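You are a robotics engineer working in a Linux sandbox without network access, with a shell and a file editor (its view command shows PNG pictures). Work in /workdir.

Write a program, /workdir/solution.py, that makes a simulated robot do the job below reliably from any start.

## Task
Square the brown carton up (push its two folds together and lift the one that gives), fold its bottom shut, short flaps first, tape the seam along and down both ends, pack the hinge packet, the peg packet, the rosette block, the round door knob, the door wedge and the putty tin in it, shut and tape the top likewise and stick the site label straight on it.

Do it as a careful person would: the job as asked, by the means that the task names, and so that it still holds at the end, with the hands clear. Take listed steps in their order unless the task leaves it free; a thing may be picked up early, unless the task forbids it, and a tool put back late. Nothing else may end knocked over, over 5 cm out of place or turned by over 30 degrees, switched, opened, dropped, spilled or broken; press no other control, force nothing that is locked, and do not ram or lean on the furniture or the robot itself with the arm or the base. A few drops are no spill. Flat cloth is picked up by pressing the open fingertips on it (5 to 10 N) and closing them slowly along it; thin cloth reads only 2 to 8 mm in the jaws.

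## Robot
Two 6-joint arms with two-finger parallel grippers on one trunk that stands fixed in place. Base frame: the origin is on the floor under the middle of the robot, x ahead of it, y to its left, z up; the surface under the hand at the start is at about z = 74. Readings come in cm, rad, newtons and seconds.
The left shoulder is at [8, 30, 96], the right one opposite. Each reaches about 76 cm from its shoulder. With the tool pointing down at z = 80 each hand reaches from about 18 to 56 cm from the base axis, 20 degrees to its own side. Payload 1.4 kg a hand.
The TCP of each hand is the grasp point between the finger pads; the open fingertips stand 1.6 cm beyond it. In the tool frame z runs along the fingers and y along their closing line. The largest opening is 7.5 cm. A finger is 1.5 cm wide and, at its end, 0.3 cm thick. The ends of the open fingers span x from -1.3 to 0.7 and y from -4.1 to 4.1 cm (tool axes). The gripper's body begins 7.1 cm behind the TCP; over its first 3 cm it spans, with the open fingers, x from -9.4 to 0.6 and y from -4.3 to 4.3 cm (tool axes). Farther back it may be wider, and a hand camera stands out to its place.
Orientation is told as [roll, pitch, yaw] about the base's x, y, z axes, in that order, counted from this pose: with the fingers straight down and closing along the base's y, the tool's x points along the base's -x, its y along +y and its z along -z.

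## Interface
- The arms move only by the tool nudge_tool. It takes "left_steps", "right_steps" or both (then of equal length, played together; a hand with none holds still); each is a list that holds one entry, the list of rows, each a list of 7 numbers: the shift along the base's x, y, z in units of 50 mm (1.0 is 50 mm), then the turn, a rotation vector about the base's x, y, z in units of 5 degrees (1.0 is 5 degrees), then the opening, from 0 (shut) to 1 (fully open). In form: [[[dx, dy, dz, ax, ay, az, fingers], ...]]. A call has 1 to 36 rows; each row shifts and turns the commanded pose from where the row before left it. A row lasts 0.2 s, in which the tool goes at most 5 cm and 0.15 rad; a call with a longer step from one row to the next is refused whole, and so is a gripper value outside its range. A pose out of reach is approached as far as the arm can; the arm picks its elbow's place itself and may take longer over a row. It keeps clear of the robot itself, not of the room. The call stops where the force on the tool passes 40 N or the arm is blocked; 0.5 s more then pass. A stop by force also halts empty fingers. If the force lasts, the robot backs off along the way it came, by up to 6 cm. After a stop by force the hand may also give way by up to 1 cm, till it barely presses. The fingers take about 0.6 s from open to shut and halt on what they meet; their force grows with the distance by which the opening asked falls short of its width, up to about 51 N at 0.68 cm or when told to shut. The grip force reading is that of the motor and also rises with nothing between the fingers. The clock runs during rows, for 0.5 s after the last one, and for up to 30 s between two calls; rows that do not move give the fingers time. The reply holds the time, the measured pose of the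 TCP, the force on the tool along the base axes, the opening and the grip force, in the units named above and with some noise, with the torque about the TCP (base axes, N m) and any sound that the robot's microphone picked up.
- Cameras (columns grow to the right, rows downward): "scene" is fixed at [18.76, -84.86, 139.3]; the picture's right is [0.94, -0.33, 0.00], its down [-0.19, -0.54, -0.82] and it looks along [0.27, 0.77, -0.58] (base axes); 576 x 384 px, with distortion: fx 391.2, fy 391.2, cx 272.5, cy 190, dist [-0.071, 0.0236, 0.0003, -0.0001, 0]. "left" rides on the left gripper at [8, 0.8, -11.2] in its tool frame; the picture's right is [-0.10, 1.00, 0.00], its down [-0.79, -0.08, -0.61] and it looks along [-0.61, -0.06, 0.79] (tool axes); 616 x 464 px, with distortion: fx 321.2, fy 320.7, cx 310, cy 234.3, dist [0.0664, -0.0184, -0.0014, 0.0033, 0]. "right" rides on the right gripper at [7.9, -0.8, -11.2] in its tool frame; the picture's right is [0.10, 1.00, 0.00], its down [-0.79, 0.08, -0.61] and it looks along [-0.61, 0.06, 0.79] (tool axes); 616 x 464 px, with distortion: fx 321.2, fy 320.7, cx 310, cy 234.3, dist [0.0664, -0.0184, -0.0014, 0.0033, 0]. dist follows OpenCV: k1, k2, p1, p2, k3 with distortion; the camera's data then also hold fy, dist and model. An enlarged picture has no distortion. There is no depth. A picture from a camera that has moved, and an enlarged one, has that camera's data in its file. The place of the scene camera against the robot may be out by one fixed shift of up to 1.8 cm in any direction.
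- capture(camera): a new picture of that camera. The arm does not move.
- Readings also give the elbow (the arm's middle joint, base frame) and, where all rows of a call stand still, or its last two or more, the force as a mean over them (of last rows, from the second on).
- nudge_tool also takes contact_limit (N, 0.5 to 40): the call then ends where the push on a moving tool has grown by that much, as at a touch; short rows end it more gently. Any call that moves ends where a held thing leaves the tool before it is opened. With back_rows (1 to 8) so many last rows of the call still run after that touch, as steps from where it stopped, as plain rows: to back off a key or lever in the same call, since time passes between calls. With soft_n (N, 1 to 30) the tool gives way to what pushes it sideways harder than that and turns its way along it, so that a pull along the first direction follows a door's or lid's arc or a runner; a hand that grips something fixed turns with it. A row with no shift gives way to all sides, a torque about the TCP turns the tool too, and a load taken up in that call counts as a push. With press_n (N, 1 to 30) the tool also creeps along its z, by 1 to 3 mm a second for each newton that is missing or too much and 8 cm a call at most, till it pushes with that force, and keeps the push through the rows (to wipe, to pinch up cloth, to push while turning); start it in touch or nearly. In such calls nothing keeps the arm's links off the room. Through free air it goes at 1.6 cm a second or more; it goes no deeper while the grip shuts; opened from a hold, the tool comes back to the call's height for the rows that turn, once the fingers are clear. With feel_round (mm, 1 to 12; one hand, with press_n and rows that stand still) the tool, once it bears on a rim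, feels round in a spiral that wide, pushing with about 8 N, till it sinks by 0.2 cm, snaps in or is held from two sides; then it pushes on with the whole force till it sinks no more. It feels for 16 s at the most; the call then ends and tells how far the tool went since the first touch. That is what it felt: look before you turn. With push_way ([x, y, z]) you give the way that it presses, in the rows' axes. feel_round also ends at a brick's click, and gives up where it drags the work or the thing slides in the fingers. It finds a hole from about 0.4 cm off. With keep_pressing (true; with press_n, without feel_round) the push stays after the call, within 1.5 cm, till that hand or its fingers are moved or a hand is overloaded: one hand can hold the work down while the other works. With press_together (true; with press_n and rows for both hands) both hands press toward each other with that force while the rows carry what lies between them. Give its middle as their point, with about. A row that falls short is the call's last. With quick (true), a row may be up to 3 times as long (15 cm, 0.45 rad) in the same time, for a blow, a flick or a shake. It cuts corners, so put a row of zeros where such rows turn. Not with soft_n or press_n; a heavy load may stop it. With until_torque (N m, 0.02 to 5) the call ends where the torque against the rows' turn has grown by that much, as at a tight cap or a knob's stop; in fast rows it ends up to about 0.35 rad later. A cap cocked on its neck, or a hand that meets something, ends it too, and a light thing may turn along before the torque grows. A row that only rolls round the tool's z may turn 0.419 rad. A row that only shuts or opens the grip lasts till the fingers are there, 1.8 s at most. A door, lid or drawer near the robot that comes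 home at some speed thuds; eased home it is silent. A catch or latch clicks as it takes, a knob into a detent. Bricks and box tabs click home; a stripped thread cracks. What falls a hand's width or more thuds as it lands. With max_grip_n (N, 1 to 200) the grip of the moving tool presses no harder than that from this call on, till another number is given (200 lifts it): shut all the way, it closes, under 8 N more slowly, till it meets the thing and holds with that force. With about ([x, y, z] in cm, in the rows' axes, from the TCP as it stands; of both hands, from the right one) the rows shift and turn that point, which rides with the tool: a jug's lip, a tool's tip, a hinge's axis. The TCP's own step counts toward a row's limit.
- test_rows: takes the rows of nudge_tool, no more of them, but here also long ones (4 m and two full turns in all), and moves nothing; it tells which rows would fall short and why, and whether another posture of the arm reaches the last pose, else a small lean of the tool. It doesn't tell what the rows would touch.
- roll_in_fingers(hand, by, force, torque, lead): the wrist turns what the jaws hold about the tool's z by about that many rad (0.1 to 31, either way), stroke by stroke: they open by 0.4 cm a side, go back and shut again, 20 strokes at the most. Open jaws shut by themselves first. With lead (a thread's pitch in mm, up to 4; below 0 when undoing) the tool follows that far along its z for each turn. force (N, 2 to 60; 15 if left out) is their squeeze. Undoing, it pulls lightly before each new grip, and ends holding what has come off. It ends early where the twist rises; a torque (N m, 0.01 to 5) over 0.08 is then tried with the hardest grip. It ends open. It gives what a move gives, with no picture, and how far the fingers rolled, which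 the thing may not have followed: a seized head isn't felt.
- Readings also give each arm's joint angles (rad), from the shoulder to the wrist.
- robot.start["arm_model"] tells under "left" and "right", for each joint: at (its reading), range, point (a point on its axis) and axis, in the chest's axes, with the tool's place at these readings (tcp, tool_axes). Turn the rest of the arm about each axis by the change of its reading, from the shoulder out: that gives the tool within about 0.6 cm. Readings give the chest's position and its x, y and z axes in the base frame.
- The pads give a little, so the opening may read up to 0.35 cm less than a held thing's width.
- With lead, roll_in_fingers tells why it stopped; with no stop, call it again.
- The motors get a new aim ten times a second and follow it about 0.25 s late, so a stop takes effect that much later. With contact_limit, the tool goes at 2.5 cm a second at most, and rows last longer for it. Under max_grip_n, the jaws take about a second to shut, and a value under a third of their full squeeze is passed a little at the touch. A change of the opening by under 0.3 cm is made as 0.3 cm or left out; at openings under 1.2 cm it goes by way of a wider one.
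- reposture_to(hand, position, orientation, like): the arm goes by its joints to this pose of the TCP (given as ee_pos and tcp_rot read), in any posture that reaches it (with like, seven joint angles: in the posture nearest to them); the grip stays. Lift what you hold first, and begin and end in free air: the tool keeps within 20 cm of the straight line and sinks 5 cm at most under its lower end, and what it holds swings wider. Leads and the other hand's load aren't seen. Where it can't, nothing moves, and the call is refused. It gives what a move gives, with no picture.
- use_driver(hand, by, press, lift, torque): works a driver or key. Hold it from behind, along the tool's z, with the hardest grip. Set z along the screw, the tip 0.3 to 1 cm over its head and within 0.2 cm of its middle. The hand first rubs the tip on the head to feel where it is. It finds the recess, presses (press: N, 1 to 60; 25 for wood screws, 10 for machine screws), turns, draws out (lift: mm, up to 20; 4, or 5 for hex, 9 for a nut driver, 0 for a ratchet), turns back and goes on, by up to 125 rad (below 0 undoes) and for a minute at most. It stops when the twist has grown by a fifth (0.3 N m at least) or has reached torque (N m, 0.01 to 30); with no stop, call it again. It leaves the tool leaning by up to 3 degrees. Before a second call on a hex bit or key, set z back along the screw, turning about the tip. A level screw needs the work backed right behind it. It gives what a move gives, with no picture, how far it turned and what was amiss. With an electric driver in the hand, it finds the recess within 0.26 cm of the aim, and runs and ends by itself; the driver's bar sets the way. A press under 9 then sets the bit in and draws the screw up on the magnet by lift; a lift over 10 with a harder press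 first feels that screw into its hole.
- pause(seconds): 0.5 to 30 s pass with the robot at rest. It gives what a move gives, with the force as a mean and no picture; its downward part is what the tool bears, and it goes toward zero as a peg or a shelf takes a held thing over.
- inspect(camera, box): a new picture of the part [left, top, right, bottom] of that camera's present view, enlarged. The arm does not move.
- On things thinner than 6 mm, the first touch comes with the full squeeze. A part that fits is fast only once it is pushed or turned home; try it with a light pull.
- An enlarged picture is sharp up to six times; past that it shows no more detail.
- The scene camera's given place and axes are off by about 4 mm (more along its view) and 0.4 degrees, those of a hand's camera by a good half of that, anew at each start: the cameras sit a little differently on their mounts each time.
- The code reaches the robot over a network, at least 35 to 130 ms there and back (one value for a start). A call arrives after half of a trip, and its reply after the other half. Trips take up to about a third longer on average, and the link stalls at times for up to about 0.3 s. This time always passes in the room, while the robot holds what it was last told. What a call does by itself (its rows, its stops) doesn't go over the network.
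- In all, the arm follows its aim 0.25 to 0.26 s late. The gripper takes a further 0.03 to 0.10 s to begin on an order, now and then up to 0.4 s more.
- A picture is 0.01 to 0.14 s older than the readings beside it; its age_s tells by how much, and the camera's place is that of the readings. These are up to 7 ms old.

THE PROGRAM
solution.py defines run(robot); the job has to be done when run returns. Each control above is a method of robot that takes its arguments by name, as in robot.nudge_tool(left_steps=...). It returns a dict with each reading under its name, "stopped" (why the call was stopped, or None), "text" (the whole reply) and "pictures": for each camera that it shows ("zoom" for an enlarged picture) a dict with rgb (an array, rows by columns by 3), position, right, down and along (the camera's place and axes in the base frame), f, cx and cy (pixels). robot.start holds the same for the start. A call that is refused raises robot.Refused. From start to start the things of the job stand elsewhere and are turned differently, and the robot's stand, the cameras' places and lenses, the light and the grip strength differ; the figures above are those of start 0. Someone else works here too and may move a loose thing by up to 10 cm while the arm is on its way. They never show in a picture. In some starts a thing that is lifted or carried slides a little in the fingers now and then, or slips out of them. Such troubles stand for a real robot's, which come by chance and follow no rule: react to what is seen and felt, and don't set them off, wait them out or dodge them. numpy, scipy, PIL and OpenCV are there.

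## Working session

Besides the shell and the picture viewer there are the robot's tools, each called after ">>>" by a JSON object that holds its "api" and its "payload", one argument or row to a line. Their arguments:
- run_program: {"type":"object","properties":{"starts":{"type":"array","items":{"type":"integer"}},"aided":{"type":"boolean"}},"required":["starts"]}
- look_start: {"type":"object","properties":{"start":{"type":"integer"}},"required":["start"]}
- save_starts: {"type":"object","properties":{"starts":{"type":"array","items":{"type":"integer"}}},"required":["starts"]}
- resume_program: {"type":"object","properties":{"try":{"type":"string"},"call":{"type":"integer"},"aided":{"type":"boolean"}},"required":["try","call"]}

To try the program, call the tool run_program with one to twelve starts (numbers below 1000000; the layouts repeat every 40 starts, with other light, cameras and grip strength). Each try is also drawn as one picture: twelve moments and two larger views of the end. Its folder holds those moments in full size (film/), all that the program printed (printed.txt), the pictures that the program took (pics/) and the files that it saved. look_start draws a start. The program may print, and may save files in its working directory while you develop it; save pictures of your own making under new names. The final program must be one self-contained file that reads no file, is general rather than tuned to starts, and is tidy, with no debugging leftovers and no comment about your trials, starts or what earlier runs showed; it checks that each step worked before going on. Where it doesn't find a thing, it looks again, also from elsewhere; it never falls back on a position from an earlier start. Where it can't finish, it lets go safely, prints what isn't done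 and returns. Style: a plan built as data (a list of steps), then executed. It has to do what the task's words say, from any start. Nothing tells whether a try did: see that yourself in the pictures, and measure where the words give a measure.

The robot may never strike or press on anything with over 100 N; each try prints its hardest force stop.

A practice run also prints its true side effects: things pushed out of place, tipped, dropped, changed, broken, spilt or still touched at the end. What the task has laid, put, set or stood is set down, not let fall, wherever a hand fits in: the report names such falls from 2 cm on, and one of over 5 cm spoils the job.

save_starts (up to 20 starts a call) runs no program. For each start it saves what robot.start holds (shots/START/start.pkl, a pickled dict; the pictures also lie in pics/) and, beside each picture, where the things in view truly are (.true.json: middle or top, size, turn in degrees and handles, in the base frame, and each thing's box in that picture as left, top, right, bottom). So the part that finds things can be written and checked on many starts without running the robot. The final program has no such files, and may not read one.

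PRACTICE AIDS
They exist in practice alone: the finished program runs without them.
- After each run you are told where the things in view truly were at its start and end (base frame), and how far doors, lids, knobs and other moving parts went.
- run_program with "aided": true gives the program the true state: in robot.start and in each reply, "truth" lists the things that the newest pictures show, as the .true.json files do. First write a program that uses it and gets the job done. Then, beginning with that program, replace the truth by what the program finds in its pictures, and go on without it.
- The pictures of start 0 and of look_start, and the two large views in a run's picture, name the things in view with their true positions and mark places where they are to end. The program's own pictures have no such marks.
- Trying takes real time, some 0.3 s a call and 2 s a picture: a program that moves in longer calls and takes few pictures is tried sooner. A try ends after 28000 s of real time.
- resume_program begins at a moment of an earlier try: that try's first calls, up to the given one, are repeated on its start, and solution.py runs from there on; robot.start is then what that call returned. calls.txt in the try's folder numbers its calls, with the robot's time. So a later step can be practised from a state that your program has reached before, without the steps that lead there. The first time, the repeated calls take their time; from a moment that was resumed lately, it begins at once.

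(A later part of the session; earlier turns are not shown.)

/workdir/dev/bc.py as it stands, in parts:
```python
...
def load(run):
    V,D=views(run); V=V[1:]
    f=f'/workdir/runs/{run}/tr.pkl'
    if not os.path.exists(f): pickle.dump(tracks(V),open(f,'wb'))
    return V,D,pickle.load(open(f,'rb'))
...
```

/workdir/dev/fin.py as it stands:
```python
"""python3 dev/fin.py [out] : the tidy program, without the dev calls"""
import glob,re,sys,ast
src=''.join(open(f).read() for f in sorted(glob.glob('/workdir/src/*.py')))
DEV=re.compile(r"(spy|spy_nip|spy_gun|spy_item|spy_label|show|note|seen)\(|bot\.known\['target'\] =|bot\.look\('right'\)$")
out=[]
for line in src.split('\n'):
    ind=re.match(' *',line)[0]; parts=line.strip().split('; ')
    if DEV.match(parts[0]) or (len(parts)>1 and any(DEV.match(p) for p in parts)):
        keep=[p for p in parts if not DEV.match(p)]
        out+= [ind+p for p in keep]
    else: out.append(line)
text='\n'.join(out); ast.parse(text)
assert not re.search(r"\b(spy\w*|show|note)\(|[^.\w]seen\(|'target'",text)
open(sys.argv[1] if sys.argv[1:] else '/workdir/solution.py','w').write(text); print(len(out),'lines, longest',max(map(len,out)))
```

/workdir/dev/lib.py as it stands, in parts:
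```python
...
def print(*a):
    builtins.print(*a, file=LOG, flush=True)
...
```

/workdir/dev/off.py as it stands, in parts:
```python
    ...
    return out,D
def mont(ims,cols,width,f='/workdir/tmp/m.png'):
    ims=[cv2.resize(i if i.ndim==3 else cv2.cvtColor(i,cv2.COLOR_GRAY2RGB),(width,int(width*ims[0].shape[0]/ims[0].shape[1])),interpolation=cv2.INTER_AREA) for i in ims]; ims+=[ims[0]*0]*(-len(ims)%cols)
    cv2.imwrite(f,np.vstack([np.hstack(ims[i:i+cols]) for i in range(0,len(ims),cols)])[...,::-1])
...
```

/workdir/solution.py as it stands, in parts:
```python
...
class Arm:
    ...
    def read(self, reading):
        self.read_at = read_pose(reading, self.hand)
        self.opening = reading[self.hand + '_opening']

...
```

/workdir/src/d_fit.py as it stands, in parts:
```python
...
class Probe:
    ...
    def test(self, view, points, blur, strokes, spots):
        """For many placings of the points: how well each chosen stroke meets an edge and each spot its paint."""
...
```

View /workdir/runs/123_start170/film.png

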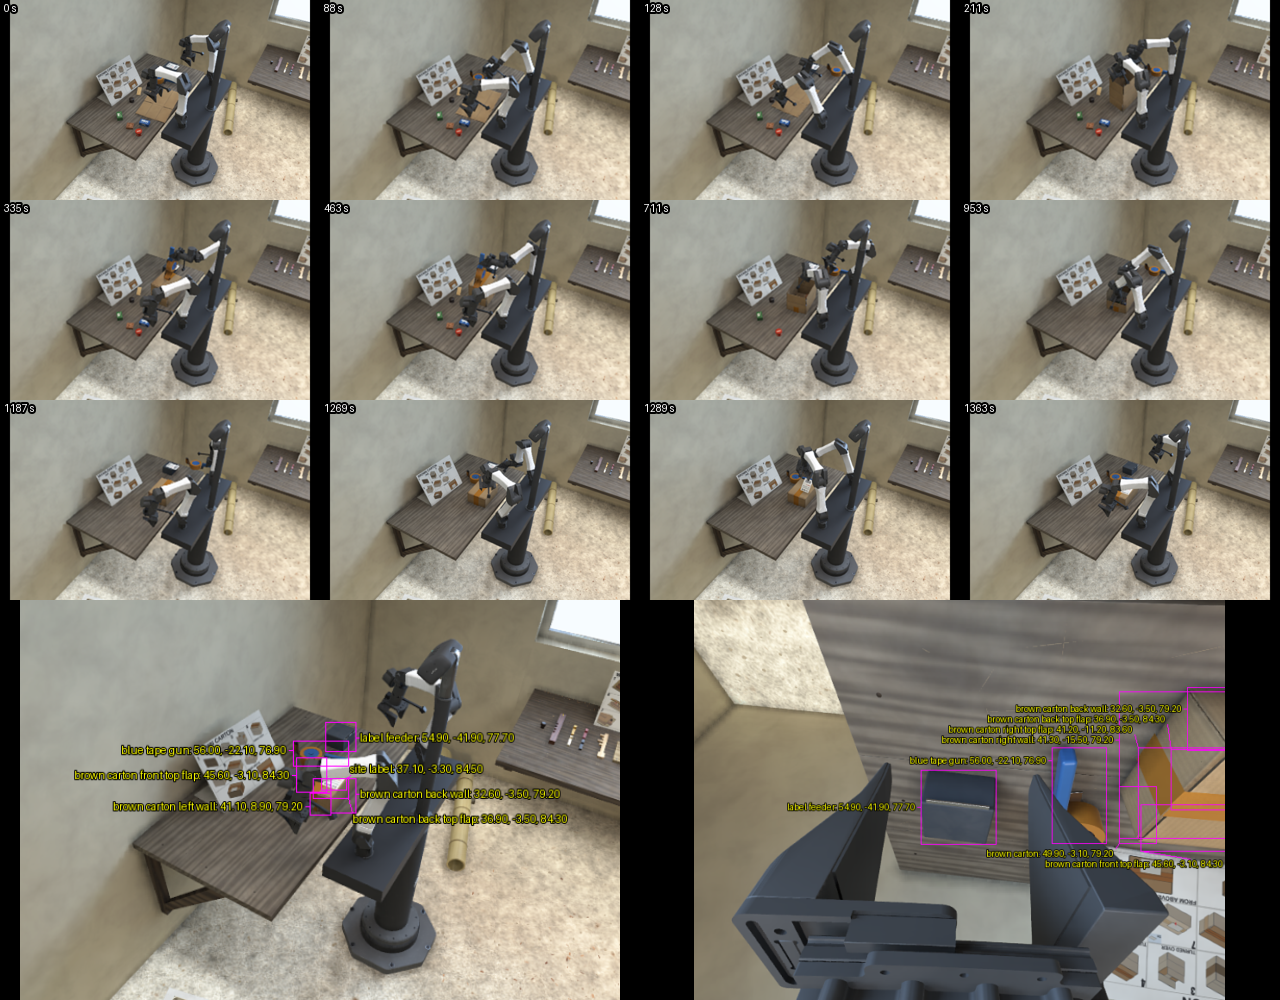

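```bash
cd /workdir && sed -n '1,4p;150,175p' runs/123_start170/calls.txt | cut -c1-200; ls runs/123_start170/pics | tail -8; ls runs/123_start170; cat runs/123_start170/pics/$(ls runs/123_start170/pics | grep json | tail -1) | head -c 900; echo; cat src/i_label.py
```

```text
1 1.8 s nudge_tool
2 5.0 s nudge_tool
3 5.0 s capture
4 5.1 s capture
150 309.2 s capture
151 311.2 s nudge_tool
152 312.2 s nudge_tool
153 313.2 s nudge_tool
154 314.9 s nudge_tool
155 318.3 s nudge_tool
156 321.3 s nudge_tool
157 322.2 s nudge_tool
158 327.2 s nudge_tool
159 330.0 s nudge_tool
160 335.4 s nudge_tool
161 338.8 s nudge_tool
162 341.0 s nudge_tool
163 342.2 s nudge_tool
164 343.6 s nudge_tool
165 346.0 s nudge_tool
166 352.8 s nudge_tool
167 353.8 s nudge_tool
168 354.7 s nudge_tool
169 356.5 s nudge_tool
170 357.8 s nudge_tool
171 359.0 s nudge_tool
172 366.5 s nudge_tool
173 366.6 s capture
174 366.7 s capture
175 371.3 s nudge_tool
750_scene.json
750_scene.png
751_zoom.json
751_zoom.png
752_right.json
752_right.png
754_left.json
754_left.png
calls.txt
film
film.png
index.pkl
lag.txt
log.txt
pics
printed.txt
solution.py
state.pkl
views.pkl
{"position": [36.45, 17.79, 108.87], "right": [0.9956, 0.0083, 0.0938], "down": [-0.0779, -0.4879, 0.8694], "along": [0.053, -0.8728, -0.4851], "f": 321.2, "cx": 310.0, "cy": 234.3, "fy": 320.7, "dist": [0.0664, -0.0184, -0.0014, 0.0033, 0], "model": "radial", "age_s": 0.087}


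# ---------------------------------------------------------------- the label

class Label:
    """The label, running from one end along a heading; it slopes down by an angle, and by its curl more at the far end."""

    def __init__(self, end, yaw, slope=0.0, curl=0.0):
        self.end, self.yaw, self.slope, self.curl = end, yaw, slope, curl
        angles = slope + curl * vec(0, 0.55, 0.85, 1)[:, None]
        self.spine = end + np.cumsum([NONE, *(2.85 * (cos(angles) * (turn(Z, yaw) @ X) - sin(angles) * Z))], 0)
        self.centre = self.spine[2]

    def varied(self, change):
        end = self.end + vec(*change[:2], 0) + change[4] / 10 * unit(self.spine[1] - self.end)
        return Label(end, self.yaw + change[2], self.slope + change[3], self.curl)

    def shape(self):
        left, right = (self.spine + side * turn(Z, self.yaw) @ Y for side in (3.8, -3.8))
        rim = np.vstack([left, right[::-1]])
        return np.stack([left[:-1], left[1:], right[1:], right[:-1]], 1), np.stack([rim, np.roll(rim, -1, 0)], 1), np.array(['white'] * 4)


def label_grip(yaw, tilt, aside):
    """Tool axes for holding the end of a label that runs along a heading, with that end bent up by the tilt."""
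    F = turn(Z, yaw) @ turn(Y, tilt)
    return frame(F @ vec(cos(aside), sin(aside), 0), F @ Z)


def lower_tip(p, R, opening):
    """The waypoint with the tip of the lower finger at p."""
    return tip(p + opening / 2 * R[:, 1], R), R, opening / 7.5


def held_label(tips, yaw, tilt):
    return Label(tips - 1.8 * turn(Z, yaw) @ turn(Y, tilt) @ X, yaw, tilt, 18)


def take_label(bot):
    """Slips a finger under the end of the label that stands out from the feeder, pinches it and peels the label off."""
    def stages(tilt, aside):
        ahead, R = feeder.axes[:, 0], label_grip(feeder.yaw, tilt, aside)
        end = level(feeder.centre - 6.7 * ahead, TABLE + 7.5)
        below = (1.5 * sin(tilt) + depth * cos(tilt)) * Z
        offsets = -1.5 * ahead - below, 1.5 * cos(tilt) * ahead - below, 1.5 * ahead + 0.2 * Z
        return [lower_tip(end + offset, R, (2.1 + depth) / cos(tilt)) for offset in offsets]

    def merit(grip):
        return min(2.0, *(clearance(bot, 'right', (p, R), 7.5 * opening, blocks_of(bot, 'feeder')) for p, R, opening in stages(*grip)))

    bot.right.hold(None)
    feeder, depth = find(bot, 'feeder', hands=['right']), 1.4 if 'label grip' in bot.known else 0.8
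    tilt, aside = max([(tilt, aside) for tilt in range(25, 70, 5) for aside in (0, 15)], key=merit)
    way, ahead = stages(tilt, aside), feeder.axes[:, 0]
    p, R, opening = way[-1]
    travel(bot, right=(way[0][0] + 4 * Z, R, way[0][2]))
    bot.known['target'] = 'feeder'
    bot.go('right', way[0], step=1.5, settle=2)
    spy_label(bot, 'before')
    bot.go('right', *way[1:], step=0.5, rest=1)
    spy_label(bot, 'under')
    bot.go('right', *[(p - 3.75 * opening * share * R[:, 1], R, opening * (1 - share)) for share in (0.25, 0.5, 0.75, 1)], rest=3)
    spy_label(bot, 'pinched')
    p = bot.right.aim[0]
    bot.go('right', (p + 3.6 * ahead + 7.7 * Z,), (p + 3.6 * ahead + 14 * Z,), step=0.8)
    spy_label(bot, 'off')
    rim = held_label(p + 1.6 * R[:, 2], feeder.yaw, tilt).shape()[1][:, 0]
    bot.right.hold('label', balls((rim - p) @ R, 1.5))
    bot.known['label grip'] = aside


def sight_label(bot, expected, spread):
    """Fits the label and the carton to the same pictures, from the left end; returns both."""
    views, poses = [], [eyeing(expected.centre, expected.yaw - 180 + aside, slope, distance)
                        for aside in (0, 15, 30) for slope, distance in ((48, 32), (58, 30), (40, 36))]
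    for pose in sorted(poses, key=lambda pose: -min(0.02, reach('left', [pose])))[:3]:
        travel(bot, left=(*pose, 1))
        views.append(bot.look('left'))
        label, merit = fit(expected, views, spread)
        box, shown = fit(bot.things['carton'], views, [1, 1, 3], [label])
        note('   label', merit, merit.parts, (label.end - expected.end).round(1), label.yaw - expected.yaw, label.slope - expected.slope, '| box', shown, shown.parts, box.place - bot.things['carton'].place, box.yaw - bot.things['carton'].yaw)
        if merit > 0:
            return label, box if shown > 0.07 else bot.things['carton']
    raise Trouble('the label is not where it should be')


def over_label(label, distance, opening, up, push=0.0):
    """The waypoint with the left fingertips over a flat label, so far from its right end."""
    along = turn(Z, label.yaw) @ X
    R = end_on(along, 25)
    return tip(label.end + distance * along + up * Z, R), R, opening / 7.5, -push * Z


def dab(bot, label, distances, opening):
    """Presses the label down spot by spot: fingertips do not slide on it."""
    travel(bot, left=over_label(label, distances[0], opening, 3)[:3])
    bot.go('left', *[over_label(label, distance, opening, up, push) for distance in distances
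                     for up, push in ((1.4, 0), (0, 0), (0, 10), (0, 10), (0, 0), (1.4, 0))], step=1.4)


def label_place(box):
    return Label(box.centre + (WALL + CARD) * Z - box.axes @ vec(3.9, 5.7, 0), box.yaw + 90)


def lay_label(bot):
    """Lays the label on the near half of the top, free end first. The left fingers hold it while the right ones
    draw off its glue."""
    require(bot.right.holds, 'the label is lost')
    goal = label_place(find(bot, 'carton', hands=['left']))
    R, label = label_grip(goal.yaw, 35, bot.known['label grip']), held_label(NONE, goal.yaw, 35)
    travel(bot, right=(tip(goal.spine[-1] - label.spine[-1] + 2.8 * Z, R), R, 0))
    bot.go('right', bot.right.aim, settle=2)
    tips = bot.right.tips()
    label, box = sight_label(bot, held_label(tips, goal.yaw, 35), [1, 0.3, 5, 4, 10])
    spy_label(bot, 'hover')
    goal = label_place(box)
    F, along = turn(Z, goal.yaw - label.yaw), box.axes[:, 1]
    R, start = F @ R, goal.spine[-1] + F @ (tips - label.spine[-1])
    bot.go('right', (tip(start + 1.8 * Z, R), R), settle=2)
    spy_label(bot, 'over')
    foot = level(start, goal.end[2]) + (goal.spine[-1] - start) @ along * along
    angles = line(np.degrees(np.arcsin(unit(start - foot)[2])), 4, 6)
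    way = [foot + norm(start - foot) * (sin(angle) * Z - cos(angle) * along) for angle in angles]
    bot.go('right', *[(tip(p, R),) for p in way], step=0.5, rest=1)
    spy_label(bot, 'laid')
    dab(bot, goal, (10.2, 8.5, 6.8, 5), 5.5)
    bot.go('left', over_label(goal, 5, 5.5, 0), over_label(goal, 5, 5.5, 0, 12), step=1)
    bot.right.hold(None)
    bot.known['label'] = goal
    bot.go('right', lower_tip(way[-1], R, 1.4), rest=3)
    bot.go('right', lower_tip(way[-1] - 5 * along, R, 1.4), step=0.5)
    spy_label(bot, 'drawn')
    bot.move([over_label(goal, 5, 5.5, 0), over_label(goal, 5, 5.5, 3)], [lower_tip(way[-1] - 9 * along + 6 * Z, R, 1.4)], step=1.5)


def press_label(bot):
    """Presses the whole label down, then looks whether it lies flat and straight on the top."""
    label, _ = sight_label(bot, bot.known['label'], [1.5, 1.5, 5])
    dab(bot, label, (10.7, 3.5, 2.1, 0.7), 5.5)
    dab(bot, label, line(0.7, 10.7, 7), 1.8)
    spy_label(bot, 'done')
    label, box = sight_label(bot, label, [1, 1, 4])
    require(abs(wrap(label.yaw - box.yaw - 90)) < 6, 'the label is not straight', Doubt)
    require(box.block().distance(label.shape()[1][:, 0]).max() < 0.3, 'the label is not wholly on the carton', Doubt)
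```

```bash
cd /workdir && cat > dev/end.py <<'E'
"""python3 dev/end.py RUN [starts]: the finished carton from the right end, the left end, and the label"""
import sys,glob,json,cv2,numpy as np
rows=[]
for d in sorted(glob.glob(f'/workdir/runs/{sys.argv[1]}_start*')):
    k=d.split('start')[-1]
    if sys.argv[2:] and k not in sys.argv[2:]: continue
    P=[(int(f.split('/')[-1].split('_')[0]),f,json.load(open(f))) for f in glob.glob(d+'/pics/*_left.json')+glob.glob(d+'/pics/*_right.json')]; P.sort(key=lambda p:p[0])
    def last(cam,test): return [f for _,f,j in P if cam in f and test(j['along'],j['position'])][-1]
    pair=[i for i,(n,f,j) in enumerate(P) if 'right' in f and i and P[i-1][0]==n-1 and j['along'][1]>0.35][-1]
    fs=[P[pair][1],P[pair-1][1],last('left',lambda a,p:True)]
    ims=[cv2.imread(f[:-4]+'png')[::-1,::-1] for f in fs]
    ims=[cv2.resize(i[150:,118:498],(330,272),interpolation=cv2.INTER_AREA) for i in ims]
    row=np.hstack(ims).copy(); cv2.putText(row,k,(4,22),0,.8,(0,255,255),2); rows.append(row)
rows+=[rows[0]*0]*(len(rows)%2)
cv2.imwrite('/workdir/tmp/m.png',np.vstack([np.hstack(rows[i:i+2]) for i in range(0,len(rows),2)]))
E
python3 dev/end.py 123
```

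```text
(no output)
```

View /workdir/tmp/m.png

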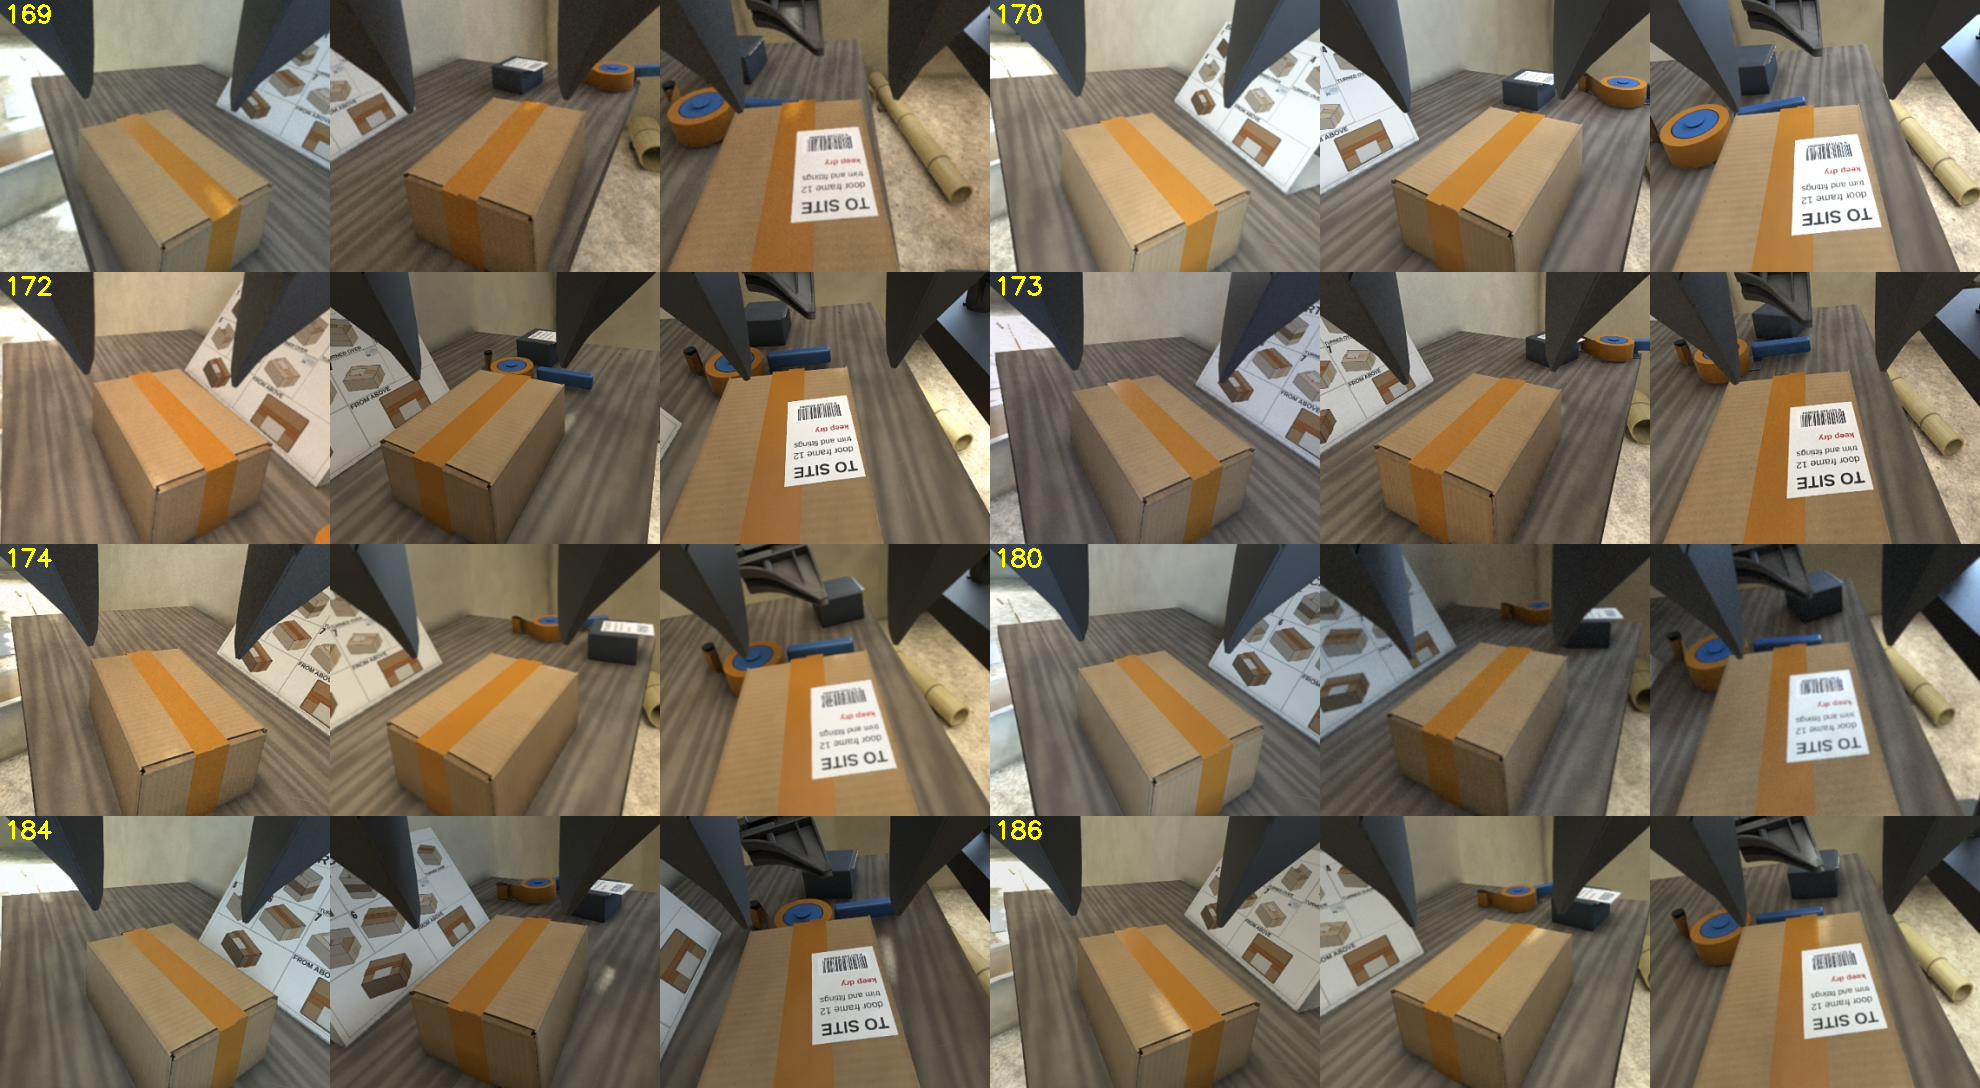

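```bash
cd /workdir; ls runs/*/pics/*zoom.png | wc -l; ls tmp/*.png | head -50
```

```text
805
tmp/a.png
tmp/m.png
tmp/m0.png
tmp/m1.png
```

```bash
cd /workdir && python3 - <<'E'
import glob,json,cv2,numpy as np
# find the sharpest look at the leaflet: pictures with most white area
best=[]
for f in glob.glob('runs/123_start1[78]*/pics/0[0-3]*_*t.png'):
    im=cv2.imread(f); w=(im.min(2)>170).mean(); j=json.load(open(f[:-3]+'json'))
    if j['along'][0]>0.55: best.append((cv2.Laplacian(im,cv2.CV_32F).var(),f))
best.sort(reverse=True); print(best[:4])
cv2.imwrite('tmp/m.png',np.hstack([cv2.resize(cv2.imread(f)[::-1,::-1],None,fx=1.6,fy=1.6,interpolation=cv2.INTER_CUBIC) for _,f in best[:2]]))
E
```

```text
[(np.float32(912.16064), 'runs/123_start173/pics/007_left.png'), (np.float32(718.7708), 'runs/123_start173/pics/014_left.png'), (np.float32(692.861), 'runs/123_start174/pics/008_right.png'), (np.float32(684.62695), 'runs/123_start174/pics/039_right.png')]
```

View /workdir/tmp/m.png

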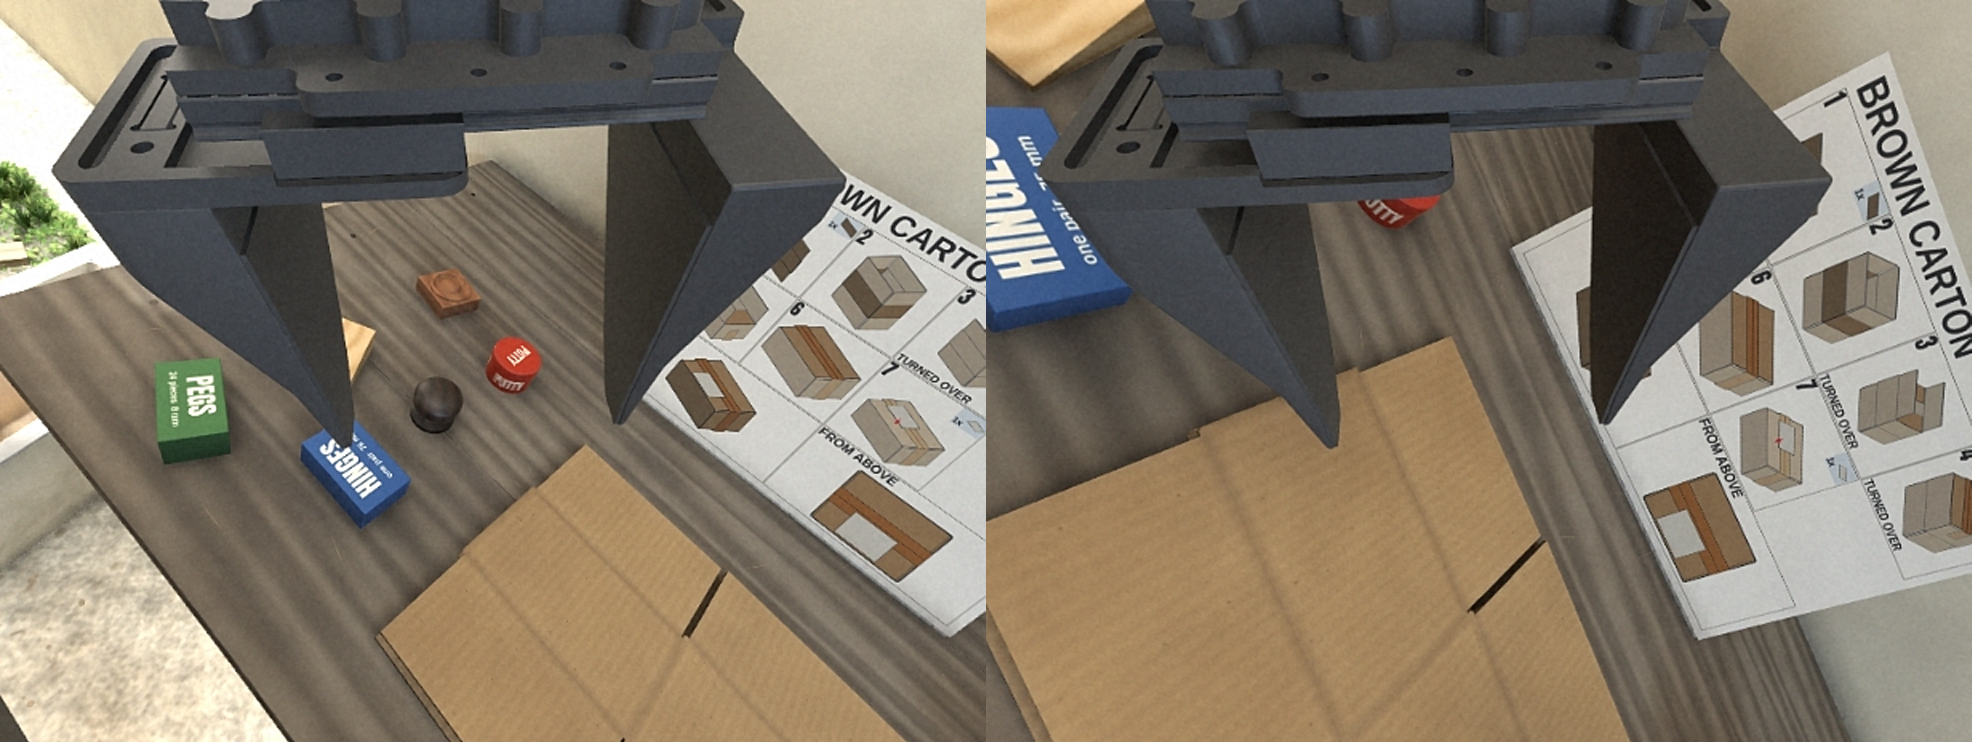

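```bash
cd /workdir && python3 dev/fin.py && grep -n "truth\|spy\|note(\|seen(" solution.py | head; python3 -m pyflakes solution.py 2>&1 | head; python3 - <<'E'
import ast,re
s=open('/workdir/solution.py').read(); t=ast.parse(s)
names=[n.name for n in ast.walk(t) if isinstance(n,(ast.FunctionDef,ast.ClassDef))]
consts=[x.id for n in t.body if isinstance(n,ast.Assign) for tg in n.targets for x in ast.walk(tg) if isinstance(x,ast.Name)]
print('unused:',[n for n in names+consts if len(re.findall(r'\b'+n+r'\b',s))<2 and not n.startswith('__')])
E
cp solution.py tmp/clean_1.py
```

```text
2461 lines, longest 144
python3.13: No module named pyflakes
unused: []
```

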